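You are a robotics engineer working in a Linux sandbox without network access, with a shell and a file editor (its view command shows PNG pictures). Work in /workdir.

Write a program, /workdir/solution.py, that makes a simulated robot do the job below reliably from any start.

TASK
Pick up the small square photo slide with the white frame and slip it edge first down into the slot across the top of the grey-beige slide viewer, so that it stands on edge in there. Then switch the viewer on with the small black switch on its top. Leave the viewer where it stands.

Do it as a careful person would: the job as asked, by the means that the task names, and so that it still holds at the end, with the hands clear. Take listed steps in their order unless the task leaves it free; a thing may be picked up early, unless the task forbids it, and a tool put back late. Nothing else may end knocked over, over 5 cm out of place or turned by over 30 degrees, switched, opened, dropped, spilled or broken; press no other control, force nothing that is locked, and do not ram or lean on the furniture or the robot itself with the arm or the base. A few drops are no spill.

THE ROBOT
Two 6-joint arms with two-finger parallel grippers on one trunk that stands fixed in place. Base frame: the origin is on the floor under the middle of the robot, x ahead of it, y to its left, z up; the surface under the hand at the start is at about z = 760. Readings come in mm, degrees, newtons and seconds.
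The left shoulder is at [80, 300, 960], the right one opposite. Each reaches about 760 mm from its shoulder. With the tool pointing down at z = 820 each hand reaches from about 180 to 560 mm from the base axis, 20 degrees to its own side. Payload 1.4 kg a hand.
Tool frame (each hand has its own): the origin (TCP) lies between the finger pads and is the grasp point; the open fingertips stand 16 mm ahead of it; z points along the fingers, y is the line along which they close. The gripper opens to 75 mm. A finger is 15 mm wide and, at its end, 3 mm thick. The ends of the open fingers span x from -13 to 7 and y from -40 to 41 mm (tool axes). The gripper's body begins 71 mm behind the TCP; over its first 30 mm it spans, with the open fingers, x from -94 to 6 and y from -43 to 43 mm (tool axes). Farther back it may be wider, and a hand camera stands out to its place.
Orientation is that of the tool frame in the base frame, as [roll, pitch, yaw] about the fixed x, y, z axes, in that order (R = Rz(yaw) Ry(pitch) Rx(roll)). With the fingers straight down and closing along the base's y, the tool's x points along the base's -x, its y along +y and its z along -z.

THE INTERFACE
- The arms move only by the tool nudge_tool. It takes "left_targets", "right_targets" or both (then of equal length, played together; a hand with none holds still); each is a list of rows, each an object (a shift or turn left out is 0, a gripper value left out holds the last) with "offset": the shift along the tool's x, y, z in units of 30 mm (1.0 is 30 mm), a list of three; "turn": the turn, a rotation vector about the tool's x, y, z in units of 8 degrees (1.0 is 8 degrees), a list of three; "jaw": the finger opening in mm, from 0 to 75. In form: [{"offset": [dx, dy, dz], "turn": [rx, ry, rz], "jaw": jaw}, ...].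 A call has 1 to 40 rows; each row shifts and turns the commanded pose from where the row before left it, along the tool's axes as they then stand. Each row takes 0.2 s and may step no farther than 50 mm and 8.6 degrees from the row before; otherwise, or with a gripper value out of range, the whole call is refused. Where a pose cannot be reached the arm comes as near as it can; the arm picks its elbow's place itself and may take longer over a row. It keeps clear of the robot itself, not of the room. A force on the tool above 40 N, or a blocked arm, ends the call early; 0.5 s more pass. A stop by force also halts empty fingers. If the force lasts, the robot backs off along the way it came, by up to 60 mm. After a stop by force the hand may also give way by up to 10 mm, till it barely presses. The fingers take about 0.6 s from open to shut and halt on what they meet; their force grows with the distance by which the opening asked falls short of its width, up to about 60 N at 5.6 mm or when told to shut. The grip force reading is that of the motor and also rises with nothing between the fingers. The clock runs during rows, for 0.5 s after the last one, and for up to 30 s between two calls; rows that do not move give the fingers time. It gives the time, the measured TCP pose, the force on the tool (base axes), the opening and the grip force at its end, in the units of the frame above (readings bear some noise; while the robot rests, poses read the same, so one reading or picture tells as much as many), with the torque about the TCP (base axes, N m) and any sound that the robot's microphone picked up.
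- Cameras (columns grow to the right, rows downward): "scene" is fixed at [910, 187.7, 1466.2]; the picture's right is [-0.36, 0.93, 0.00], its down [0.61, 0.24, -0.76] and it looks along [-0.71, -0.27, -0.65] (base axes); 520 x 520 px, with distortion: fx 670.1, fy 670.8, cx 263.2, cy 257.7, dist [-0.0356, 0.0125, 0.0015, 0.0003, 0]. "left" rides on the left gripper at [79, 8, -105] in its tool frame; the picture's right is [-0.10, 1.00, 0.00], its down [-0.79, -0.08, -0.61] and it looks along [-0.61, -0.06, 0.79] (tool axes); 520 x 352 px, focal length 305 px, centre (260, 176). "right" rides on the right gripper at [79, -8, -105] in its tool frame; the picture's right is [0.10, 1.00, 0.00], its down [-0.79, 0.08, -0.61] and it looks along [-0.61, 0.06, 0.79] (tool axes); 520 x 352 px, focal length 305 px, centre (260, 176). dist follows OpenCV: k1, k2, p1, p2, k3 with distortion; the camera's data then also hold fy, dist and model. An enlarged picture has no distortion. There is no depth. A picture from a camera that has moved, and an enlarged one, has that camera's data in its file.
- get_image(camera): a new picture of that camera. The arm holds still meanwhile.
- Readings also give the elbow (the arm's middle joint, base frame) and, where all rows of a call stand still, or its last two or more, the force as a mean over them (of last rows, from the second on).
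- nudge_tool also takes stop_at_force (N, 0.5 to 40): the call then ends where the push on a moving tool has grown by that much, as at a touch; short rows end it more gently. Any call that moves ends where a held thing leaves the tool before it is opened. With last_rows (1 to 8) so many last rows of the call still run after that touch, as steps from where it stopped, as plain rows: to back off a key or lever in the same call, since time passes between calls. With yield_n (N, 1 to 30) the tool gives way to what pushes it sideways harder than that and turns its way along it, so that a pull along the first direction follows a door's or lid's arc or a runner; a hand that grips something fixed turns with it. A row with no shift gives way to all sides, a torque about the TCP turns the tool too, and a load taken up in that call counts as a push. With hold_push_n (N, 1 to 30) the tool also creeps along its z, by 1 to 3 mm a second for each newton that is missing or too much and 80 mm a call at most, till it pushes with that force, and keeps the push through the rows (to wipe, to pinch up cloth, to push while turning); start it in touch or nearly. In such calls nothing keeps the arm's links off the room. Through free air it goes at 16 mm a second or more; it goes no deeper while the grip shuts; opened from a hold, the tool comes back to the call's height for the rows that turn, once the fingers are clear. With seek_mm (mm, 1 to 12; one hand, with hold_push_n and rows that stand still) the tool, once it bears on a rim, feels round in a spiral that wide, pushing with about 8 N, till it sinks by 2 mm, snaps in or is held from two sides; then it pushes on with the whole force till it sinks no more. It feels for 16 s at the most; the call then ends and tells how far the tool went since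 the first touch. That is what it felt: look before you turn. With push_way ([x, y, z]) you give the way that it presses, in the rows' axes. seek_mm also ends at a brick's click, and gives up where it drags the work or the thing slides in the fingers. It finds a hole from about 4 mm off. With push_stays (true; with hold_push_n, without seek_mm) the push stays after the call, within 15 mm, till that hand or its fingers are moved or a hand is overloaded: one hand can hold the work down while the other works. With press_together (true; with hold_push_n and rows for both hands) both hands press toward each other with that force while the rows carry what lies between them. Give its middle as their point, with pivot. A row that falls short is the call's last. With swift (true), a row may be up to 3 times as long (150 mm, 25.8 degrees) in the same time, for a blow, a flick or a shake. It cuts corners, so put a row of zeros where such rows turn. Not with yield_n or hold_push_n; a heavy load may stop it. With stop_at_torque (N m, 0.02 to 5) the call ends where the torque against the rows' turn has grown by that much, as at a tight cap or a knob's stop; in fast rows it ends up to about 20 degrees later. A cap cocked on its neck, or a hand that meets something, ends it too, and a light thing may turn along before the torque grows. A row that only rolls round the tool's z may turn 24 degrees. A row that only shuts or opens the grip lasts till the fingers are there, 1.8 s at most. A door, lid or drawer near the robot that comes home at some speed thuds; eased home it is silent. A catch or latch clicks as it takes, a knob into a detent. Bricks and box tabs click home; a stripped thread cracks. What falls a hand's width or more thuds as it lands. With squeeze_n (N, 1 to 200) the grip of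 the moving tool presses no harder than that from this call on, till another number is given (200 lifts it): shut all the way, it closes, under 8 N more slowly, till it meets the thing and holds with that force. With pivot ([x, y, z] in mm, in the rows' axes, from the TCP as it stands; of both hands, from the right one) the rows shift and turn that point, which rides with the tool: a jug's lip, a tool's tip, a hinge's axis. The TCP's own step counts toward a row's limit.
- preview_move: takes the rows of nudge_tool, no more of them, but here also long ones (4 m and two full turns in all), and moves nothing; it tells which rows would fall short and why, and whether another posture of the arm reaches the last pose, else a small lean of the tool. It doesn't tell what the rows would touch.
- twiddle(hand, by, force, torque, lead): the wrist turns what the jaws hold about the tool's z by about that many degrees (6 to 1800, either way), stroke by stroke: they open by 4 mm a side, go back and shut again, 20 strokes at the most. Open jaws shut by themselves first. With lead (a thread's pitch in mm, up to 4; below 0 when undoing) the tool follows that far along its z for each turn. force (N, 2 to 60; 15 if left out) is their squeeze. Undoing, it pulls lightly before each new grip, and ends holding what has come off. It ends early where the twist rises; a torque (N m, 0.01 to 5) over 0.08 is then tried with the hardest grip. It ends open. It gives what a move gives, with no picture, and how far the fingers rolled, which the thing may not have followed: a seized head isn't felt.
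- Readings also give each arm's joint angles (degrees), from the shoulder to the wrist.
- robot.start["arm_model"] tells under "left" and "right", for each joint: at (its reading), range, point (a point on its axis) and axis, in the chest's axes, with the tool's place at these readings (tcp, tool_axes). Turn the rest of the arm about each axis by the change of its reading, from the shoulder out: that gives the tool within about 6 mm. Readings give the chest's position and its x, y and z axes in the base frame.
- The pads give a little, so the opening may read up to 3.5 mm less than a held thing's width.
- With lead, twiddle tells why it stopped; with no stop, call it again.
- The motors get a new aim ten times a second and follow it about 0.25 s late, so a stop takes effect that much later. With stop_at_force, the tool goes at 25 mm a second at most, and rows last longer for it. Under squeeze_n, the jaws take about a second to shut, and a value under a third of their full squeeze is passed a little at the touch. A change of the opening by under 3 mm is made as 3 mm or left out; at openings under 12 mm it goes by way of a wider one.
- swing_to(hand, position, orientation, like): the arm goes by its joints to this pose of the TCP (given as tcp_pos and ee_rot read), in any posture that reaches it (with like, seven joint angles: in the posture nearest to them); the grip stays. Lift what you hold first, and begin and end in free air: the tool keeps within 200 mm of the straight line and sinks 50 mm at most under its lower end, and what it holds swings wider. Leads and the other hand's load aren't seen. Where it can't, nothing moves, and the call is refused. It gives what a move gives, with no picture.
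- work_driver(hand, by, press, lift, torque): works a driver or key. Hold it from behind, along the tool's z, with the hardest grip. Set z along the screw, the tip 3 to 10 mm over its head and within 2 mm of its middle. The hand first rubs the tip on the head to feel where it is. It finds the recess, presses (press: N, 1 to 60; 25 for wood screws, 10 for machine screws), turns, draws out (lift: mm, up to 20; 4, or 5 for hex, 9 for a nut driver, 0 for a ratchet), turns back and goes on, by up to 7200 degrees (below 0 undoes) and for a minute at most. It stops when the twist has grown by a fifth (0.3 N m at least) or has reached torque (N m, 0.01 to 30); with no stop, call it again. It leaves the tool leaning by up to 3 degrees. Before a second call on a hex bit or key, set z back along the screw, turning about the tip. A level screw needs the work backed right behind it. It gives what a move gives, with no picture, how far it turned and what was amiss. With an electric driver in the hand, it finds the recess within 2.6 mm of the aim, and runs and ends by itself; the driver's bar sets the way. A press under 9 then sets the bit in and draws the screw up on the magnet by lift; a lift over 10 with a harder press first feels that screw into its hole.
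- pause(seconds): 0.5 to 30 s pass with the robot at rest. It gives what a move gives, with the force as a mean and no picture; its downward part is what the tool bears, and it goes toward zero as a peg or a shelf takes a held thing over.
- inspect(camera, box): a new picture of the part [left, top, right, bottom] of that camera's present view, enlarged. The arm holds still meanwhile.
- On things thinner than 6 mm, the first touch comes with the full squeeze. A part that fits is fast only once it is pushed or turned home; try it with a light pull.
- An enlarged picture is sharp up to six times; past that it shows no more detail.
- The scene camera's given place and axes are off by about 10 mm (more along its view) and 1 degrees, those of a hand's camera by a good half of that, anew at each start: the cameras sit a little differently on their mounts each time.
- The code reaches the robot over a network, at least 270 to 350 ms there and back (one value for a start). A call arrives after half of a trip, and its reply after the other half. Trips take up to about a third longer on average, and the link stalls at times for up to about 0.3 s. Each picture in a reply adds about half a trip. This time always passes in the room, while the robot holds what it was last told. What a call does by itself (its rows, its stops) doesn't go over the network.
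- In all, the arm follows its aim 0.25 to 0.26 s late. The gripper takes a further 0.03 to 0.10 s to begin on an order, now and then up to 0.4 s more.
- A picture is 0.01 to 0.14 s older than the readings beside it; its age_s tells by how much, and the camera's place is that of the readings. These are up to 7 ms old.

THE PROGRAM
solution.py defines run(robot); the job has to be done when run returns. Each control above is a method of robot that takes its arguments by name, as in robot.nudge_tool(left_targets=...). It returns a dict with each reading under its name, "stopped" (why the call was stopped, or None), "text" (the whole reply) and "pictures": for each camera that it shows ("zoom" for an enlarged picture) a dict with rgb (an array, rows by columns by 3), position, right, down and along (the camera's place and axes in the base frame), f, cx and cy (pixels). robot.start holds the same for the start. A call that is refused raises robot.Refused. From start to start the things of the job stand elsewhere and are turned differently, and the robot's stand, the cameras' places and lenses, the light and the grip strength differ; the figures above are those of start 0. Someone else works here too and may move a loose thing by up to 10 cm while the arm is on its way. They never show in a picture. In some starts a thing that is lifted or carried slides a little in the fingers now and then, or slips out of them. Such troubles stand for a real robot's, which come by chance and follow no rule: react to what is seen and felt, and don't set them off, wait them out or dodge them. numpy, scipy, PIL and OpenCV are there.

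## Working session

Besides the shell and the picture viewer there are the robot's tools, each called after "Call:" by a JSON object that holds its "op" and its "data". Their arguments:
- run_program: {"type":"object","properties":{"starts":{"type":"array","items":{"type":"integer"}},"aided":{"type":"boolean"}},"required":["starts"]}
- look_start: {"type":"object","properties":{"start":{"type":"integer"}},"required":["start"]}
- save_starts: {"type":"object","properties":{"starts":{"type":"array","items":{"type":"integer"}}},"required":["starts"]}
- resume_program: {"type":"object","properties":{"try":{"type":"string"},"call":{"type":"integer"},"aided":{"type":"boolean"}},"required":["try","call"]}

Start 0 reads:
time: 0.0
left_tcp_pos: [393.6, 302.8, 890.9]
left_ee_rot: [179.6, -0.9, 180.0]
left_contact_force: [-0.7, 0.7, -0.7]
left_moment: [0.02, 0.02, -0.01]
left_grip_width: 75.0
left_grip_force: 0.0
left_joint angles: [-0.3, 26.5, 0.0, 92.4, 62.0, 90.4, -0.2]
left_elbow: [198.1, 301.1, 1196.1]
right_tcp_pos: [398.0, -303.6, 883.3]
right_ee_rot: [-179.6, 0.2, 179.9]
right_contact_force: [-0.4, 0.6, 0.1]
right_moment: [0.0, -0.03, 0.04]
right_grip_width: 75.0
right_grip_force: 0.0
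right_joint angles: [-0.3, 26.9, 0.0, 93.4, 59.5, 90.4, -0.3]
right_elbow: [198.9, -300.9, 1195.8]
chest position: [-0.0, -0.2, 960.0]
chest axes: [[1.0, 0.0, 0.0], [0.0, 1.0, 0.0], [0.0, 0.0, 1.0]]
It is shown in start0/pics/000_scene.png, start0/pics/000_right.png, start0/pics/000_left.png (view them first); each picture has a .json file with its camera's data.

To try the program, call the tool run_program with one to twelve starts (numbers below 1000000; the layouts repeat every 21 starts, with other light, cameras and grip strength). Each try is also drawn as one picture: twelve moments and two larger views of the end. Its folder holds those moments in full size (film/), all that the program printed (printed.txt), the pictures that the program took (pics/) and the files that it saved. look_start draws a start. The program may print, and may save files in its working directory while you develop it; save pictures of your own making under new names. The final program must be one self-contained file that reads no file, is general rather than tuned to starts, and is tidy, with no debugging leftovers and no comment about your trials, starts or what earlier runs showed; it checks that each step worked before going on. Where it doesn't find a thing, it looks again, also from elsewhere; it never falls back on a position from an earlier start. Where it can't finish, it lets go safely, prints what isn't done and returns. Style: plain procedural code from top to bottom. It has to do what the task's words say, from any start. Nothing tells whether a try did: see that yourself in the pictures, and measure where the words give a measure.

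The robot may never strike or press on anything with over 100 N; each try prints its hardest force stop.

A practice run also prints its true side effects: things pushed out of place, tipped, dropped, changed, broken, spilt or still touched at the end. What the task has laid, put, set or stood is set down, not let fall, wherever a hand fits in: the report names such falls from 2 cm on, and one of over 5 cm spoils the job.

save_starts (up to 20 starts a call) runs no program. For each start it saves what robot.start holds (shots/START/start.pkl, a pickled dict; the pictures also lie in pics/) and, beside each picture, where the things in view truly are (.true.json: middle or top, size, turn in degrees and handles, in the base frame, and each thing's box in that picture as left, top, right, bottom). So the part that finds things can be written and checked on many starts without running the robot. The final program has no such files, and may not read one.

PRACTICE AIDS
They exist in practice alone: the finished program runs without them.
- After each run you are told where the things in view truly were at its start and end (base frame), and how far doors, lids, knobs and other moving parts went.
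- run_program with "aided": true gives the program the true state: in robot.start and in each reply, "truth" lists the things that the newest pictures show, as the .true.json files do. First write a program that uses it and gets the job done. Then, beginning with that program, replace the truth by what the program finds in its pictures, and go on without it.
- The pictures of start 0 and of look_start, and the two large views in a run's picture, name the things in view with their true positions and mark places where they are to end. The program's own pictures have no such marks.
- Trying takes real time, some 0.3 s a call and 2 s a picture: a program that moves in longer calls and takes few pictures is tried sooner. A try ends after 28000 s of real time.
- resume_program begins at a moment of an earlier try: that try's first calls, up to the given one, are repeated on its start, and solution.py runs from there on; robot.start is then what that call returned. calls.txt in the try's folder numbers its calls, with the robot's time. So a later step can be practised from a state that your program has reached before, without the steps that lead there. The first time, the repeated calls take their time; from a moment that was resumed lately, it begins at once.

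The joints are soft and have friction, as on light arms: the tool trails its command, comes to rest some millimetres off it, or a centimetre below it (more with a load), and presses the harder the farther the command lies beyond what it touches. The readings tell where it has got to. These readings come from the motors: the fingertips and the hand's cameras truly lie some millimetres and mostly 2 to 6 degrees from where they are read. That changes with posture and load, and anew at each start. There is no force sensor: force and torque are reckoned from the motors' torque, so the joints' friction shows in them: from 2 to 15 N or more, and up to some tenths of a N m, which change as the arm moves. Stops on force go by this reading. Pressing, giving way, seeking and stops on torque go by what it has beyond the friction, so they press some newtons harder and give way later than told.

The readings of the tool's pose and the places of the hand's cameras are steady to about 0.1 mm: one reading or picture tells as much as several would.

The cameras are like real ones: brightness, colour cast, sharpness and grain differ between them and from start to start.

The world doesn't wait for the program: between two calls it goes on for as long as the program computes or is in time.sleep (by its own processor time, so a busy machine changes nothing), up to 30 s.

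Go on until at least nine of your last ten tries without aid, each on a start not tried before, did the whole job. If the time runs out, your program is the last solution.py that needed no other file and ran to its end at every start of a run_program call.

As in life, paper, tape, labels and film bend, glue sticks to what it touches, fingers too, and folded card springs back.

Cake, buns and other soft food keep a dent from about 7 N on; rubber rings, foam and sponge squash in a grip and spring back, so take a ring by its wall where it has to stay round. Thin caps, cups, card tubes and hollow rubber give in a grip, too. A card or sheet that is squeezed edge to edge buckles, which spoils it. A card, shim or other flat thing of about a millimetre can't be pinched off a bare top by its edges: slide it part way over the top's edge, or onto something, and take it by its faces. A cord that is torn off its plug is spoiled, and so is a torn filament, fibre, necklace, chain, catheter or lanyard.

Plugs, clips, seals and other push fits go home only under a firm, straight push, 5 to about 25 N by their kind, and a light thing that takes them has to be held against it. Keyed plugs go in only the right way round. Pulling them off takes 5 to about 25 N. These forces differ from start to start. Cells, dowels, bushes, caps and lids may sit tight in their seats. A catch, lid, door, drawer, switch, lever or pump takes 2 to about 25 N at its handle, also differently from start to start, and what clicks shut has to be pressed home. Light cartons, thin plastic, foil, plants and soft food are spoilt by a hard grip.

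```bash
cd /workdir; ls -laR . | head -50; for f in start0/pics/*.json; do echo $f; cat $f; echo; done; nproc; python3 -c "import cv2, scipy, numpy, sys; print(cv2.__version__, scipy.__version__, numpy.__version__, sys.version)"
```

```text
.:
total 16
drwxr-xr-x  4 agent agent 4096 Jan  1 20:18 .
drwxr-xr-x 22 root  root  4096 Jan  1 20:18 ..
drwxr-xr-x  2 agent agent 4096 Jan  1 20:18 pics
drwxr-xr-x  3 agent agent 4096 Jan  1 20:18 start0

./pics:
total 8
drwxr-xr-x 2 agent agent 4096 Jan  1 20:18 .
drwxr-xr-x 4 agent agent 4096 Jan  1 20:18 ..

./start0:
total 12
drwxr-xr-x 3 agent agent 4096 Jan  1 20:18 .
drwxr-xr-x 4 agent agent 4096 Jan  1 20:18 ..
drwxr-xr-x 2 agent agent 4096 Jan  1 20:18 pics

./start0/pics:
total 884
drwxr-xr-x 2 agent agent   4096 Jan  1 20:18 .
drwxr-xr-x 3 agent agent   4096 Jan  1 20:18 ..
-rw-r--r-- 1 agent agent    195 Jan  1  1970 000_left.json
-rw-r--r-- 1 agent agent 206924 Jan  1  1970 000_left.png
-rw-r--r-- 1 agent agent    195 Jan  1  1970 000_right.json
-rw-r--r-- 1 agent agent 252405 Jan  1  1970 000_right.png
-rw-r--r-- 1 agent agent    274 Jan  1  1970 000_scene.json
-rw-r--r-- 1 agent agent 420592 Jan  1  1970 000_scene.png
start0/pics/000_left.json
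{"position": [315.2, 309.8, 997.1], "right": [0.0972, 0.9953, 0.005], "down": [0.7967, -0.0809, 0.5989], "along": [0.5964, -0.0542, -0.8008], "f": 305.2, "cx": 260.0, "cy": 176.0, "age_s": 0.105}
start0/pics/000_right.json
{"position": [318.6, -309.7, 987.2], "right": [-0.0954, 0.9954, -0.0077], "down": [0.7853, 0.08, 0.6139], "along": [0.6117, 0.0525, -0.7893], "f": 305.2, "cx": 260.0, "cy": 176.0, "age_s": 0.105}
start0/pics/000_scene.json
{"position": [910.0, 187.7, 1466.2], "right": [-0.3597, 0.9331, 0.0], "down": [0.6098, 0.2351, -0.7569], "along": [-0.7062, -0.2723, -0.6535], "f": 670.1, "cx": 263.2, "cy": 257.7, "fy": 670.8, "dist": [-0.0356, 0.0125, 0.0015, 0.0003, 0], "model": "radial", "age_s": 0.106}
2
4.12.0 1.16.1 2.3.5 3.13.15 (main, Aug  5 2026, 12:25:43) [GCC 15.3.0]
```

View /workdir/start0/pics/000_scene.png

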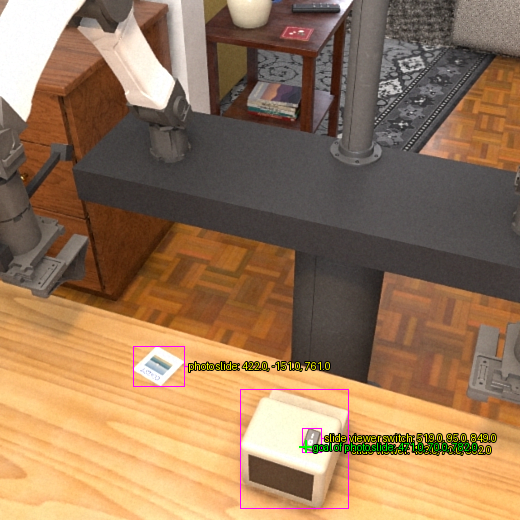

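View /workdir/start0/pics/000_right.png

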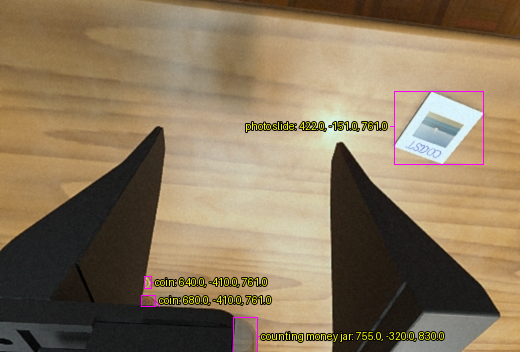

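View /workdir/start0/pics/000_left.png

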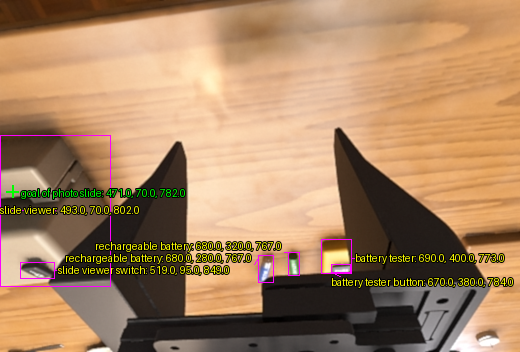

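Call:
{"op": "save_starts", "data": {"starts": [0,1,2,3,4,5,6,7,8,9,10,11,12,13,14,15,16,17,18,19]}}

```text
shots/0: start.pkl, pics/000_scene.true.json, pics/000_right.true.json, pics/000_left.true.json
shots/1: start.pkl, pics/000_scene.true.json, pics/000_right.true.json, pics/000_left.true.json
shots/2: start.pkl, pics/000_scene.true.json, pics/000_right.true.json, pics/000_left.true.json
shots/3: start.pkl, pics/000_scene.true.json, pics/000_right.true.json, pics/000_left.true.json
shots/4: start.pkl, pics/000_scene.true.json, pics/000_right.true.json, pics/000_left.true.json
shots/5: start.pkl, pics/000_scene.true.json, pics/000_right.true.json, pics/000_left.true.json
shots/6: start.pkl, pics/000_scene.true.json, pics/000_right.true.json, pics/000_left.true.json
shots/7: start.pkl, pics/000_scene.true.json, pics/000_right.true.json, pics/000_left.true.json
shots/8: start.pkl, pics/000_scene.true.json, pics/000_right.true.json, pics/000_left.true.json
shots/9: start.pkl, pics/000_scene.true.json, pics/000_right.true.json, pics/000_left.true.json
shots/10: start.pkl, pics/000_scene.true.json, pics/000_right.true.json, pics/000_left.true.json
shots/11: start.pkl, pics/000_scene.true.json, pics/000_right.true.json, pics/000_left.true.json
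shots/12: start.pkl, pics/000_scene.true.json, pics/000_right.true.json, pics/000_left.true.json
shots/13: start.pkl, pics/000_scene.true.json, pics/000_right.true.json, pics/000_left.true.json
shots/14: start.pkl, pics/000_scene.true.json, pics/000_right.true.json, pics/000_left.true.json
shots/15: start.pkl, pics/000_scene.true.json, pics/000_right.true.json, pics/000_left.true.json
shots/16: start.pkl, pics/000_scene.true.json, pics/000_right.true.json, pics/000_left.true.json
shots/17: start.pkl, pics/000_scene.true.json, pics/000_right.true.json, pics/000_left.true.json
shots/18: start.pkl, pics/000_scene.true.json, pics/000_right.true.json, pics/000_left.true.json
shots/19: start.pkl, pics/000_scene.true.json, pics/000_right.true.json, pics/000_left.true.json
```

Call:
{"op": "look_start", "data": {"start": 1}}

```text
time: 0.0
left_tcp_pos: [396.4, 297.6, 886.0]
left_ee_rot: [-179.7, -0.1, 179.4]
left_contact_force: [-0.5, 0.0, 0.1]
left_moment: [-0.01, -0.02, 0.01]
left_grip_width: 75.0
left_grip_force: 0.0
left_joint angles: [0.3, 26.6, 0.0, 93.2, 60.2, 89.7, -0.3]
left_elbow: [197.8, 299.1, 1196.0]
right_tcp_pos: [397.5, -299.7, 884.2]
right_ee_rot: [-179.6, 0.1, -179.6]
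right_contact_force: [0.8, 0.2, 0.1]
right_moment: [-0.01, -0.01, 0.01]
right_grip_width: 75.0
right_grip_force: 0.1
right_joint angles: [0.3, 26.8, 0.0, 93.3, 59.8, 90.4, -0.2]
right_elbow: [199.0, -299.0, 1196.1]
chest position: [-0.1, 0.1, 960.0]
chest axes: [[1.0, 0.0, 0.0], [0.0, 1.0, 0.0], [0.0, 0.0, 1.0]]
pictures: runs/002_start1/pics/000_scene.png, runs/002_start1/pics/000_right.png, runs/002_start1/pics/000_left.png
```

Call:
{"op": "save_starts", "data": {"starts": [20,21,22,23,24,25,26,27,28,29,30,31,32,33,34,35,36,37,38,39]}}

```text
shots/20: start.pkl, pics/000_scene.true.json, pics/000_right.true.json, pics/000_left.true.json
shots/21: start.pkl, pics/000_scene.true.json, pics/000_right.true.json, pics/000_left.true.json
shots/22: start.pkl, pics/000_scene.true.json, pics/000_right.true.json, pics/000_left.true.json
shots/23: start.pkl, pics/000_scene.true.json, pics/000_right.true.json, pics/000_left.true.json
shots/24: start.pkl, pics/000_scene.true.json, pics/000_right.true.json, pics/000_left.true.json
shots/25: start.pkl, pics/000_scene.true.json, pics/000_right.true.json, pics/000_left.true.json
shots/26: start.pkl, pics/000_scene.true.json, pics/000_right.true.json, pics/000_left.true.json
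shots/27: start.pkl, pics/000_scene.true.json, pics/000_right.true.json, pics/000_left.true.json
shots/28: start.pkl, pics/000_scene.true.json, pics/000_right.true.json, pics/000_left.true.json
shots/29: start.pkl, pics/000_scene.true.json, pics/000_right.true.json, pics/000_left.true.json
shots/30: start.pkl, pics/000_scene.true.json, pics/000_right.true.json, pics/000_left.true.json
shots/31: start.pkl, pics/000_scene.true.json, pics/000_right.true.json, pics/000_left.true.json
shots/32: start.pkl, pics/000_scene.true.json, pics/000_right.true.json, pics/000_left.true.json
shots/33: start.pkl, pics/000_scene.true.json, pics/000_right.true.json, pics/000_left.true.json
shots/34: start.pkl, pics/000_scene.true.json, pics/000_right.true.json, pics/000_left.true.json
shots/35: start.pkl, pics/000_scene.true.json, pics/000_right.true.json, pics/000_left.true.json
shots/36: start.pkl, pics/000_scene.true.json, pics/000_right.true.json, pics/000_left.true.json
shots/37: start.pkl, pics/000_scene.true.json, pics/000_right.true.json, pics/000_left.true.json
shots/38: start.pkl, pics/000_scene.true.json, pics/000_right.true.json, pics/000_left.true.json
shots/39: start.pkl, pics/000_scene.true.json, pics/000_right.true.json, pics/000_left.true.json
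```

```bash
cd /workdir; cat shots/0/pics/000_scene.true.json; echo; cat shots/0/pics/000_right.true.json; echo; python3 -c "
import pickle
d=pickle.load(open('shots/0/start.pkl','rb'))
for k,v in d.items():
    if k=='pictures':
        for c,p in v.items(): print(c,{a:(b.shape if hasattr(b,'shape') else b) for a,b in p.items()})
    else: print(k,':',v)
"
```

```text
{"time_s": 0.0, "things": [{"name": "photo slide", "centre": [422.0, -151.0, 761.0], "size": [50.0, 50.0, 3.0], "yaw": -104.0, "tilt": 0, "foot_top_z": [760.0, 763.0], "box": [133, 346, 184, 386]}, {"name": "slide viewer slot", "top": [471.0, 70.0, 782.0], "size": [56.0, 7.0], "yaw": 90.0}, {"name": "slide viewer switch", "centre": [519.0, 95.0, 849.0], "handles": [[510.0, 95.0, 853.0]], "moves": "turns", "axis": [0.0, -1.0, 0.0], "pivot": [518.0, 95.0, 845.0], "now": -0.0, "shut_open": [0.0, 24.0], "box": [302, 428, 321, 452]}, {"name": "slide viewer", "centre": [493.0, 70.0, 802.0], "size": [100.0, 112.0, 85.0], "yaw": 90.0, "tilt": 0, "foot_top_z": [760.0, 845.0], "box": [240, 389, 348, 508]}, {"name": "coin", "centre": [640.0, -410.0, 761.0], "size": [23.0, 23.0, 3.0], "yaw": -30.0, "tilt": 0, "foot_top_z": [760.0, 763.0]}, {"name": "battery tester button", "centre": [670.0, 380.0, 784.0], "handles": [[670.0, 380.0, 786.0]], "moves": "slides", "axis": [0.0, 0.0, -1.0], "now": -0.0, "shut_open": [0.0, 2.0]}, {"name": "rechargeable battery", "centre": [680.0, 320.0, 767.0], "size": [14.0, 50.0, 14.0], "yaw": 90.0, "tilt": 0, "foot_top_z": [760.0, 774.0]}, {"name": "rechargeable battery", "centre": [680.0, 280.0, 767.0], "size": [14.0, 50.0, 14.0], "yaw": -105.0, "tilt": 0, "foot_top_z": [760.0, 774.0]}, {"name": "coin", "centre": [680.0, -410.0, 761.0], "size": [26.0, 26.0, 2.0], "yaw": -30.0, "tilt":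 0, "foot_top_z": [760.0, 762.0]}, {"name": "battery tester", "centre": [690.0, 400.0, 773.0], "size": [85.0, 110.0, 27.0], "yaw": -90.0, "tilt": 0, "foot_top_z": [760.0, 787.0]}, {"name": "counting money jar", "centre": [755.0, -320.0, 830.0], "size": [112.0, 120.0, 140.0], "yaw": -90.0, "tilt": 0, "foot_top_z": [760.0, 900.0]}]}
{"time_s": 0.0, "things": [{"name": "photo slide", "centre": [422.0, -151.0, 761.0], "size": [50.0, 50.0, 3.0], "yaw": -104.0, "tilt": 0, "foot_top_z": [760.0, 763.0], "box": [394, 91, 483, 164]}, {"name": "slide viewer slot", "top": [471.0, 70.0, 782.0], "size": [56.0, 7.0], "yaw": 90.0}, {"name": "slide viewer switch", "centre": [519.0, 95.0, 849.0], "handles": [[510.0, 95.0, 853.0]], "moves": "turns", "axis": [0.0, -1.0, 0.0], "pivot": [518.0, 95.0, 845.0], "now": -0.0, "shut_open": [0.0, 24.0]}, {"name": "slide viewer", "centre": [493.0, 70.0, 802.0], "size": [100.0, 112.0, 85.0], "yaw": 90.0, "tilt": 0, "foot_top_z": [760.0, 845.0]}, {"name": "coin", "centre": [640.0, -410.0, 761.0], "size": [23.0, 23.0, 3.0], "yaw": -30.0, "tilt": 0, "foot_top_z": [760.0, 763.0], "box": [144, 276, 151, 288]}, {"name": "battery tester button", "centre": [670.0, 380.0, 784.0], "handles": [[670.0, 380.0, 786.0]], "moves": "slides", "axis": [0.0, 0.0, -1.0], "now": -0.0, "shut_open": [0.0, 2.0]}, {"name": "rechargeable battery", "centre": [680.0, 320.0, 767.0], "size": [14.0, 50.0, 14.0], "yaw": 90.0, "tilt": 0, "foot_top_z": [760.0, 774.0]}, {"name": "rechargeable battery", "centre": [680.0, 280.0, 767.0], "size": [14.0, 50.0, 14.0], "yaw": -105.0, "tilt": 0, "foot_top_z": [760.0, 774.0]}, {"name": "coin", "centre": [680.0, -410.0, 761.0], "size": [26.0, 26.0, 2.0], "yaw": -30.0, "tilt": 0, "foot_top_z": [760.0, 762.0], "box": [141, 295, 155, 306]}, {"name":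 "battery tester", "centre": [690.0, 400.0, 773.0], "size": [85.0, 110.0, 27.0], "yaw": -90.0, "tilt": 0, "foot_top_z": [760.0, 787.0]}, {"name": "counting money jar", "centre": [755.0, -320.0, 830.0], "size": [112.0, 120.0, 140.0], "yaw": -90.0, "tilt": 0, "foot_top_z": [760.0, 900.0], "box": [233, 317, 257, 352]}]}
stopped : None
text : time: 0.0
left_tcp_pos: [393.6, 302.8, 890.9]
left_ee_rot: [179.6, -0.9, 180.0]
left_contact_force: [-0.7, 0.7, -0.7]
left_moment: [0.02, 0.02, -0.01]
left_grip_width: 75.0
left_grip_force: 0.0
left_joint angles: [-0.3, 26.5, 0.0, 92.4, 62.0, 90.4, -0.2]
left_elbow: [198.1, 301.1, 1196.1]
right_tcp_pos: [398.0, -303.6, 883.3]
right_ee_rot: [-179.6, 0.2, 179.9]
right_contact_force: [-0.4, 0.6, 0.1]
right_moment: [0.0, -0.03, 0.04]
right_grip_width: 75.0
right_grip_force: 0.0
right_joint angles: [-0.3, 26.9, 0.0, 93.4, 59.5, 90.4, -0.3]
right_elbow: [198.9, -300.9, 1195.8]
chest position: [-0.0, -0.2, 960.0]
chest axes: [[1.0, 0.0, 0.0], [0.0, 1.0, 0.0], [0.0, 0.0, 1.0]]
time : 0.0
left_tcp_pos : [393.6, 302.8, 890.9]
left_ee_rot : [179.6, -0.9, 180.0]
left_contact_force : [-0.7, 0.7, -0.7]
left_moment : [0.02, 0.02, -0.01]
left_grip_width : 75.0
left_grip_force : 0.0
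left_joint angles : [-0.3, 26.5, 0.0, 92.4, 62.0, 90.4, -0.2]
left_elbow : [198.1, 301.1, 1196.1]
right_tcp_pos : [398.0, -303.6, 883.3]
right_ee_rot : [-179.6, 0.2, 179.9]
right_contact_force : [-0.4, 0.6, 0.1]
right_moment : [0.0, -0.03, 0.04]
right_grip_width : 75.0
right_grip_force : 0.0
right_joint angles : [-0.3, 26.9, 0.0, 93.4, 59.5, 90.4, -0.3]
right_elbow : [198.9, -300.9, 1195.8]
chest position : [-0.0, -0.2, 960.0]
chest axes : [[1.0, 0.0, 0.0], [0.0, 1.0, 0.0], [0.0, 0.0, 1.0]]
scene {'position': (3,), 'right': (3,), 'down': (3,), 'along': (3,), 'f': 670.1, 'cx': 263.2, 'cy': 257.7, 'fy': 670.8, 'dist': (5,), 'model': 'radial', 'age_s': 0.106, 'rgb': (520, 520, 3)}
right {'position': (3,), 'right': (3,), 'down': (3,), 'along': (3,), 'f': 305.2, 'cx': 260.0, 'cy': 176.0, 'age_s': 0.105, 'rgb': (352, 520, 3)}
left {'position': (3,), 'right': (3,), 'down': (3,), 'along': (3,), 'f': 305.2, 'cx': 260.0, 'cy': 176.0, 'age_s': 0.105, 'rgb': (352, 520, 3)}
arm_model : {'left': {'at': [-0.26, 26.48, 0.0, 92.45, 61.97, 90.38, -0.22], 'range': [[-148.0, 173.0], [-88.0, 118.0], [0.0, 0.0], [2.0, 175.0], [-88.0, 88.0], [2.0, 178.0], [-118.0, 118.0]], 'point': [[60.0, 300.0, -40.9], [80.0, 300.1, 0.0], [80.0, 300.1, 0.0], [197.7, 300.6, 236.3], [441.2, 301.7, 170.3], [479.5, 301.9, 95.7], [439.5, 302.0, 61.0]], 'axis': [[0.0, 0.0, -1.0], [-0.0046, 1.0, 0.0], [0.0, 0.0, 0.0], [-0.0046, 1.0, 0.0], [-0.0046, 1.0, 0.0], [0.9999, 0.0046, -0.0156], [0.0156, -0.0066, 0.9999]], 'slides': [False, False, False, False, False, False, False], 'tcp': [393.4, 302.8, -69.2], 'tool_axes': [[-0.9999, -0.0008, 0.0156], [-0.0007, 1.0, 0.0066], [-0.0156, 0.0066, -0.9999]]}, 'right': {'at': [-0.33, 26.86, 0.0, 93.44, 59.51, 90.45, -0.25], 'range': [[-148.0, 173.0], [-88.0, 118.0], [0.0, 0.0],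 [2.0, 175.0], [-88.0, 88.0], [2.0, 178.0], [-118.0, 118.0]], 'point': [[60.0, -300.0, -40.9], [80.0, -300.1, 0.0], [80.0, -300.1, 0.0], [199.3, -300.8, 235.5], [441.1, -302.2, 163.7], [480.8, -302.5, 89.9], [441.4, -302.5, 54.4]], 'axis': [[0.0, 0.0, 1.0], [0.0058, 1.0, 0.0], [0.0, 0.0, 0.0], [0.0058, 1.0, 0.0], [0.0058, 1.0, 0.0], [-1.0, 0.0058, -0.0034], [0.0033, -0.0078, -1.0]], 'slides': [False, False, False, False, False, False, False], 'tcp': [397.9, -303.5, -76.7], 'tool_axes': [[-1.0, 0.0014, -0.0034], [0.0015, 1.0, -0.0078], [0.0033, -0.0078, -1.0]]}}
```

```bash
cd /workdir; python3 -c "
import json
for s in range(40):
    t=json.load(open(f'shots/{s}/pics/000_scene.true.json'))['things']
    d={x['name']:x for x in t}
    sl=d.get('photo slide'); v=d.get('slide viewer'); so=d.get('slide viewer slot'); sw=d.get('slide viewer switch')
    print(s,'slide',sl['centre'],sl['size'],sl['yaw'],sl['tilt'],'| v',v['centre'],v['size'],v['yaw'],'| slot',so['top'],so['size'],so['yaw'],'| sw',sw['centre'],sw['handles'],sw['moves'],sw['axis'],sw.get('pivot'),sw['shut_open'])
    print('     ',[(x['name'],x.get('centre')) for x in t if 'slide' not in x['name']])
"
python3 -c "
from PIL import Image
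for k in range(2):
    W=Image.new('RGB',(520*4,520*3))
    for i in range(12):
        s=k*12+i
        W.paste(Image.open(f'shots/{s}/pics/000_scene.png'),((i%4)*520,(i//4)*520))
    W.save(f'pics/scenes{k}.png')
"
```

```text
0 slide [422.0, -151.0, 761.0] [50.0, 50.0, 3.0] -104.0 0 | v [493.0, 70.0, 802.0] [100.0, 112.0, 85.0] 90.0 | slot [471.0, 70.0, 782.0] [56.0, 7.0] 90.0 | sw [519.0, 95.0, 849.0] [[510.0, 95.0, 853.0]] turns [0.0, -1.0, 0.0] [518.0, 95.0, 845.0] [0.0, 24.0]
      [('coin', [640.0, -410.0, 761.0]), ('battery tester button', [670.0, 380.0, 784.0]), ('rechargeable battery', [680.0, 320.0, 767.0]), ('rechargeable battery', [680.0, 280.0, 767.0]), ('coin', [680.0, -410.0, 761.0]), ('battery tester', [690.0, 400.0, 773.0]), ('counting money jar', [755.0, -320.0, 830.0])]
1 slide [462.0, -241.0, 761.0] [50.0, 50.0, 3.0] -22.0 0 | v [493.0, 20.0, 802.0] [100.0, 112.0, 85.0] 90.0 | slot [471.0, 20.0, 782.0] [56.0, 7.0] 90.0 | sw [519.0, 45.0, 849.0] [[510.0, 45.0, 853.0]] turns [0.0, -1.0, 0.0] [518.0, 45.0, 845.0] [0.0, 24.0]
      [('battery tester button', [670.0, 330.0, 784.0]), ('rechargeable battery', [680.0, 270.0, 767.0]), ('rechargeable battery', [680.0, 230.0, 767.0]), ('coin', [640.0, -460.0, 761.0]), ('battery tester', [690.0, 350.0, 773.0]), ('coin', [645.0, -496.0, 761.0]), ('coin', [680.0, -460.0, 761.0]), ('coin', [635.0, -532.0, 761.0]), ('money jar lid', [749.0, -370.0, 898.0]), ('tin of metal polish', [460.0, -640.0, 771.0]), ('counting money jar', [755.0, -370.0, 830.0]), ('coin', [688.0, -496.0, 761.0])]
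2 slide [340.0, 4.0, 761.0] [50.0, 50.0, 3.0] 9.0 0 | v [443.0, 20.0, 802.0] [100.0, 112.0, 85.0] 90.0 | slot [421.0, 20.0, 782.0] [56.0, 7.0] 90.0 | sw [469.0, 45.0, 849.0] [[460.0, 45.0, 853.0]] turns [0.0, -1.0, 0.0] [468.0, 45.0, 845.0] [0.0, 24.0]
      [('battery tester button', [620.0, 330.0, 784.0]), ('rechargeable battery', [630.0, 270.0, 767.0]), ('rechargeable battery', [630.0, 230.0, 767.0]), ('battery tester', [640.0, 350.0, 773.0]), ('counting money jar', [705.0, -370.0, 830.0]), ('coin', [585.0, -532.0, 761.0]), ('lever nutcracker', [650.0, 630.0, 794.0])]Traceback (most recent call last):
  File "<string>", line 7, in <module>
    print(s,'slide',sl['centre'],sl['size'],sl['yaw'],sl['tilt'],'| v',v['centre'],v['size'],v['yaw'],'| slot',so['top'],so['size'],so['yaw'],'| sw',sw['centre'],sw['handles'],sw['moves'],sw['axis'],sw.get('pivot'),sw['shut_open'])
                                                                                                               ~~^^^^^^^
TypeError: 'NoneType' object is not subscriptable
```

```bash
cd /workdir; python3 -c "
import json
for s in range(40):
    d={}
    for c in ['scene','left','right']:
        t=json.load(open(f'shots/{s}/pics/000_{c}.true.json'))['things']
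        for x in t: d.setdefault(x['name'],x)
    sl=d.get('photo slide',{}); v=d.get('slide viewer',{}); so=d.get('slide viewer slot',{}); sw=d.get('slide viewer switch',{})
    print(s,'slide',sl.get('centre'),sl.get('size'),sl.get('yaw'),'| v',v.get('centre'),v.get('size'),v.get('yaw'),'| slot',so.get('top'),so.get('size'),so.get('yaw'),'| sw',sw.get('centre'),sw.get('handles'),sw.get('axis'),sw.get('pivot'),sw.get('shut_open'))
"

```

```text
0 slide [422.0, -151.0, 761.0] [50.0, 50.0, 3.0] -104.0 | v [493.0, 70.0, 802.0] [100.0, 112.0, 85.0] 90.0 | slot [471.0, 70.0, 782.0] [56.0, 7.0] 90.0 | sw [519.0, 95.0, 849.0] [[510.0, 95.0, 853.0]] [0.0, -1.0, 0.0] [518.0, 95.0, 845.0] [0.0, 24.0]
1 slide [462.0, -241.0, 761.0] [50.0, 50.0, 3.0] -22.0 | v [493.0, 20.0, 802.0] [100.0, 112.0, 85.0] 90.0 | slot [471.0, 20.0, 782.0] [56.0, 7.0] 90.0 | sw [519.0, 45.0, 849.0] [[510.0, 45.0, 853.0]] [0.0, -1.0, 0.0] [518.0, 45.0, 845.0] [0.0, 24.0]
2 slide [340.0, 4.0, 761.0] [50.0, 50.0, 3.0] 9.0 | v [443.0, 20.0, 802.0] [100.0, 112.0, 85.0] 90.0 | slot [421.0, 20.0, 782.0] [56.0, 7.0] 90.0 | sw [469.0, 45.0, 849.0] [[460.0, 45.0, 853.0]] [0.0, -1.0, 0.0] [468.0, 45.0, 845.0] [0.0, 24.0]
3 slide [444.0, -229.0, 761.0] [50.0, 50.0, 3.0] -96.0 | v [443.0, 20.0, 802.0] [100.0, 112.0, 85.0] 90.0 | slot None None None | sw [469.0, 45.0, 849.0] [[460.0, 45.0, 853.0]] [0.0, -1.0, 0.0] [468.0, 45.0, 845.0] [0.0, 24.0]
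4 slide [384.0, -172.0, 761.0] [50.0, 50.0, 3.0] 122.0 | v [443.0, 70.0, 802.0] [100.0, 112.0, 85.0] 90.0 | slot None None None | sw [469.0, 95.0, 849.0] [[460.0, 95.0, 853.0]] [0.0, -1.0, 0.0] [468.0, 95.0, 845.0] [0.0, 24.0]
5 slide [506.0, -199.0, 761.0] [50.0, 50.0, 3.0] 56.0 | v [493.0, 20.0, 802.0] [100.0, 112.0, 85.0] 90.0 | slot [471.0, 20.0, 782.0] [56.0, 7.0] 90.0 | sw [519.0, 45.0, 849.0] [[510.0, 45.0, 853.0]] [0.0, -1.0, 0.0] [518.0, 45.0, 845.0] [0.0, 24.0]
6 slide [378.0, -96.0, 761.0] [50.0, 50.0, 3.0] 138.0 | v [493.0, 70.0, 802.0] [100.0, 112.0, 85.0] 90.0 | slot [471.0, 70.0, 782.0] [56.0, 7.0] 90.0 | sw [519.0, 95.0, 849.0] [[510.0, 95.0, 853.0]] [0.0, -1.0, 0.0] [518.0, 95.0, 845.0] [0.0, 24.0]
7 slide [525.0, -153.0, 761.0] [50.0, 50.0, 3.0] -54.0 | v [543.0, 20.0, 802.0] [100.0, 112.0, 85.0] 90.0 | slot [521.0, 20.0, 782.0] [56.0, 7.0] 90.0 | sw [569.0, 45.0, 849.0] [[560.0, 45.0, 853.0]] [0.0, -1.0, 0.0] [568.0, 45.0, 845.0] [0.0, 24.0]
8 slide [328.0, -35.0, 761.0] [50.0, 50.0, 3.0] -34.0 | v [443.0, 20.0, 802.0] [100.0, 112.0, 85.0] 90.0 | slot [421.0, 20.0, 782.0] [56.0, 7.0] 90.0 | sw [469.0, 45.0, 849.0] [[460.0, 45.0, 853.0]] [0.0, -1.0, 0.0] [468.0, 45.0, 845.0] [0.0, 24.0]
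9 slide [575.0, -154.0, 761.0] [50.0, 50.0, 3.0] 59.0 | v [543.0, 20.0, 802.0] [100.0, 112.0, 85.0] 90.0 | slot [521.0, 20.0, 782.0] [56.0, 7.0] 90.0 | sw [569.0, 45.0, 849.0] [[560.0, 45.0, 853.0]] [0.0, -1.0, 0.0] [568.0, 45.0, 845.0] [0.0, 24.0]
10 slide [373.0, -151.0, 761.0] [50.0, 50.0, 3.0] 86.0 | v [493.0, 20.0, 802.0] [100.0, 112.0, 85.0] 90.0 | slot [471.0, 20.0, 782.0] [56.0, 7.0] 90.0 | sw [519.0, 45.0, 849.0] [[510.0, 45.0, 853.0]] [0.0, -1.0, 0.0] [518.0, 45.0, 845.0] [0.0, 24.0]
11 slide [570.0, -67.0, 761.0] [50.0, 50.0, 3.0] -106.0 | v [493.0, 70.0, 802.0] [100.0, 112.0, 85.0] 90.0 | slot [471.0, 70.0, 782.0] [56.0, 7.0] 90.0 | sw [519.0, 95.0, 849.0] [[510.0, 95.0, 853.0]] [0.0, -1.0, 0.0] [518.0, 95.0, 845.0] [0.0, 24.0]
12 slide [516.0, -213.0, 761.0] [50.0, 50.0, 3.0] -83.0 | v [493.0, -30.0, 802.0] [100.0, 112.0, 85.0] 90.0 | slot [471.0, -30.0, 782.0] [56.0, 7.0] 90.0 | sw [519.0, -5.0, 849.0] [[510.0, -5.0, 853.0]] [0.0, -1.0, 0.0] [518.0, -5.0, 845.0] [0.0, 24.0]
13 slide [515.0, -133.0, 761.0] [50.0, 50.0, 3.0] 155.0 | v [443.0, 20.0, 802.0] [100.0, 112.0, 85.0] 90.0 | slot None None None | sw [469.0, 45.0, 849.0] [[460.0, 45.0, 853.0]] [0.0, -1.0, 0.0] [468.0, 45.0, 845.0] [0.0, 24.0]
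14 slide [382.0, -141.0, 761.0] [50.0, 50.0, 3.0] -119.0 | v [443.0, 20.0, 802.0] [100.0, 112.0, 85.0] 90.0 | slot None None None | sw [469.0, 45.0, 849.0] [[460.0, 45.0, 853.0]] [0.0, -1.0, 0.0] [468.0, 45.0, 845.0] [0.0, 24.0]
15 slide [467.0, -77.0, 761.0] [50.0, 50.0, 3.0] -22.0 | v [543.0, 70.0, 802.0] [100.0, 112.0, 85.0] 90.0 | slot [521.0, 70.0, 782.0] [56.0, 7.0] 90.0 | sw [569.0, 95.0, 849.0] [[560.0, 95.0, 853.0]] [0.0, -1.0, 0.0] [568.0, 95.0, 845.0] [0.0, 24.0]
16 slide [445.0, -205.0, 761.0] [50.0, 50.0, 3.0] -179.0 | v [493.0, -30.0, 802.0] [100.0, 112.0, 85.0] 90.0 | slot [471.0, -30.0, 782.0] [56.0, 7.0] 90.0 | sw [519.0, -5.0, 849.0] [[510.0, -5.0, 853.0]] [0.0, -1.0, 0.0] [518.0, -5.0, 845.0] [0.0, 24.0]
17 slide [516.0, -172.0, 761.0] [50.0, 50.0, 3.0] 112.0 | v [493.0, 70.0, 802.0] [100.0, 112.0, 85.0] 90.0 | slot [471.0, 70.0, 782.0] [56.0, 7.0] 90.0 | sw [519.0, 95.0, 849.0] [[510.0, 95.0, 853.0]] [0.0, -1.0, 0.0] [518.0, 95.0, 845.0] [0.0, 24.0]
18 slide [376.0, 10.0, 761.0] [50.0, 50.0, 3.0] 31.0 | v [493.0, 20.0, 802.0] [100.0, 112.0, 85.0] 90.0 | slot None None None | sw [519.0, 45.0, 849.0] [[510.0, 45.0, 853.0]] [0.0, -1.0, 0.0] [518.0, 45.0, 845.0] [0.0, 24.0]
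19 slide [451.0, -96.0, 761.0] [50.0, 50.0, 3.0] -40.0 | v [443.0, 20.0, 802.0] [100.0, 112.0, 85.0] 90.0 | slot [421.0, 20.0, 782.0] [56.0, 7.0] 90.0 | sw [469.0, 45.0, 849.0] [[460.0, 45.0, 853.0]] [0.0, -1.0, 0.0] [468.0, 45.0, 845.0] [0.0, 24.0]
20 slide [429.0, -167.0, 761.0] [50.0, 50.0, 3.0] 141.0 | v [493.0, 70.0, 802.0] [100.0, 112.0, 85.0] 90.0 | slot [471.0, 70.0, 782.0] [56.0, 7.0] 90.0 | sw [519.0, 95.0, 849.0] [[510.0, 95.0, 853.0]] [0.0, -1.0, 0.0] [518.0, 95.0, 845.0] [0.0, 24.0]
21 slide [422.0, -151.0, 761.0] [50.0, 50.0, 3.0] -104.0 | v [493.0, 70.0, 802.0] [100.0, 112.0, 85.0] 90.0 | slot [471.0, 70.0, 782.0] [56.0, 7.0] 90.0 | sw [519.0, 95.0, 849.0] [[510.0, 95.0, 853.0]] [0.0, -1.0, 0.0] [518.0, 95.0, 845.0] [0.0, 24.0]
22 slide [462.0, -241.0, 761.0] [50.0, 50.0, 3.0] -22.0 | v [493.0, 20.0, 802.0] [100.0, 112.0, 85.0] 90.0 | slot None None None | sw [519.0, 45.0, 849.0] [[510.0, 45.0, 853.0]] [0.0, -1.0, 0.0] [518.0, 45.0, 845.0] [0.0, 24.0]
23 slide [340.0, 4.0, 761.0] [50.0, 50.0, 3.0] 9.0 | v [443.0, 20.0, 802.0] [100.0, 112.0, 85.0] 90.0 | slot [421.0, 20.0, 782.0] [56.0, 7.0] 90.0 | sw [469.0, 45.0, 849.0] [[460.0, 45.0, 853.0]] [0.0, -1.0, 0.0] [468.0, 45.0, 845.0] [0.0, 24.0]
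24 slide [444.0, -229.0, 761.0] [50.0, 50.0, 3.0] -96.0 | v [443.0, 20.0, 802.0] [100.0, 112.0, 85.0] 90.0 | slot [421.0, 20.0, 782.0] [56.0, 7.0] 90.0 | sw [469.0, 45.0, 849.0] [[460.0, 45.0, 853.0]] [0.0, -1.0, 0.0] [468.0, 45.0, 845.0] [0.0, 24.0]
25 slide [384.0, -172.0, 761.0] [50.0, 50.0, 3.0] 122.0 | v [443.0, 70.0, 802.0] [100.0, 112.0, 85.0] 90.0 | slot [421.0, 70.0, 782.0] [56.0, 7.0] 90.0 | sw [469.0, 95.0, 849.0] [[460.0, 95.0, 853.0]] [0.0, -1.0, 0.0] [468.0, 95.0, 845.0] [0.0, 24.0]
26 slide [506.0, -199.0, 761.0] [50.0, 50.0, 3.0] 56.0 | v [493.0, 20.0, 802.0] [100.0, 112.0, 85.0] 90.0 | slot [471.0, 20.0, 782.0] [56.0, 7.0] 90.0 | sw [519.0, 45.0, 849.0] [[510.0, 45.0, 853.0]] [0.0, -1.0, 0.0] [518.0, 45.0, 845.0] [0.0, 24.0]
27 slide [378.0, -96.0, 761.0] [50.0, 50.0, 3.0] 138.0 | v [493.0, 70.0, 802.0] [100.0, 112.0, 85.0] 90.0 | slot [471.0, 70.0, 782.0] [56.0, 7.0] 90.0 | sw [519.0, 95.0, 849.0] [[510.0, 95.0, 853.0]] [0.0, -1.0, 0.0] [518.0, 95.0, 845.0] [0.0, 24.0]
28 slide [525.0, -153.0, 761.0] [50.0, 50.0, 3.0] -54.0 | v [543.0, 20.0, 802.0] [100.0, 112.0, 85.0] 90.0 | slot [521.0, 20.0, 782.0] [56.0, 7.0] 90.0 | sw [569.0, 45.0, 849.0] [[560.0, 45.0, 853.0]] [0.0, -1.0, 0.0] [568.0, 45.0, 845.0] [0.0, 24.0]
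29 slide [328.0, -35.0, 761.0] [50.0, 50.0, 3.0] -34.0 | v [443.0, 20.0, 802.0] [100.0, 112.0, 85.0] 90.0 | slot None None None | sw [469.0, 45.0, 849.0] [[460.0, 45.0, 853.0]] [0.0, -1.0, 0.0] [468.0, 45.0, 845.0] [0.0, 24.0]
30 slide [575.0, -154.0, 761.0] [50.0, 50.0, 3.0] 59.0 | v [543.0, 20.0, 802.0] [100.0, 112.0, 85.0] 90.0 | slot [521.0, 20.0, 782.0] [56.0, 7.0] 90.0 | sw [569.0, 45.0, 849.0] [[560.0, 45.0, 853.0]] [0.0, -1.0, 0.0] [568.0, 45.0, 845.0] [0.0, 24.0]
31 slide [373.0, -151.0, 761.0] [50.0, 50.0, 3.0] 86.0 | v [493.0, 20.0, 802.0] [100.0, 112.0, 85.0] 90.0 | slot [471.0, 20.0, 782.0] [56.0, 7.0] 90.0 | sw [519.0, 45.0, 849.0] [[510.0, 45.0, 853.0]] [0.0, -1.0, 0.0] [518.0, 45.0, 845.0] [0.0, 24.0]
32 slide [570.0, -67.0, 761.0] [50.0, 50.0, 3.0] -106.0 | v [493.0, 70.0, 802.0] [100.0, 112.0, 85.0] 90.0 | slot [471.0, 70.0, 782.0] [56.0, 7.0] 90.0 | sw [519.0, 95.0, 849.0] [[510.0, 95.0, 853.0]] [0.0, -1.0, 0.0] [518.0, 95.0, 845.0] [0.0, 24.0]
33 slide [516.0, -213.0, 761.0] [50.0, 50.0, 3.0] -83.0 | v [493.0, -30.0, 802.0] [100.0, 112.0, 85.0] 90.0 | slot [471.0, -30.0, 782.0] [56.0, 7.0] 90.0 | sw [519.0, -5.0, 849.0] [[510.0, -5.0, 853.0]] [0.0, -1.0, 0.0] [518.0, -5.0, 845.0] [0.0, 24.0]
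34 slide [515.0, -133.0, 761.0] [50.0, 50.0, 3.0] 155.0 | v [443.0, 20.0, 802.0] [100.0, 112.0, 85.0] 90.0 | slot None None None | sw [469.0, 45.0, 849.0] [[460.0, 45.0, 853.0]] [0.0, -1.0, 0.0] [468.0, 45.0, 845.0] [0.0, 24.0]
35 slide [382.0, -141.0, 761.0] [50.0, 50.0, 3.0] -119.0 | v [443.0, 20.0, 802.0] [100.0, 112.0, 85.0] 90.0 | slot None None None | sw [469.0, 45.0, 849.0] [[460.0, 45.0, 853.0]] [0.0, -1.0, 0.0] [468.0, 45.0, 845.0] [0.0, 24.0]
36 slide [467.0, -77.0, 761.0] [50.0, 50.0, 3.0] -22.0 | v [543.0, 70.0, 802.0] [100.0, 112.0, 85.0] 90.0 | slot [521.0, 70.0, 782.0] [56.0, 7.0] 90.0 | sw [569.0, 95.0, 849.0] [[560.0, 95.0, 853.0]] [0.0, -1.0, 0.0] [568.0, 95.0, 845.0] [0.0, 24.0]
37 slide [445.0, -205.0, 761.0] [50.0, 50.0, 3.0] -179.0 | v [493.0, -30.0, 802.0] [100.0, 112.0, 85.0] 90.0 | slot [471.0, -30.0, 782.0] [56.0, 7.0] 90.0 | sw [519.0, -5.0, 849.0] [[510.0, -5.0, 853.0]] [0.0, -1.0, 0.0] [518.0, -5.0, 845.0] [0.0, 24.0]
38 slide [516.0, -172.0, 761.0] [50.0, 50.0, 3.0] 112.0 | v [493.0, 70.0, 802.0] [100.0, 112.0, 85.0] 90.0 | slot [471.0, 70.0, 782.0] [56.0, 7.0] 90.0 | sw [519.0, 95.0, 849.0] [[510.0, 95.0, 853.0]] [0.0, -1.0, 0.0] [518.0, 95.0, 845.0] [0.0, 24.0]
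39 slide [376.0, 10.0, 761.0] [50.0, 50.0, 3.0] 31.0 | v [493.0, 20.0, 802.0] [100.0, 112.0, 85.0] 90.0 | slot [471.0, 20.0, 782.0] [56.0, 7.0] 90.0 | sw [519.0, 45.0, 849.0] [[510.0, 45.0, 853.0]] [0.0, -1.0, 0.0] [518.0, 45.0, 845.0] [0.0, 24.0]
```

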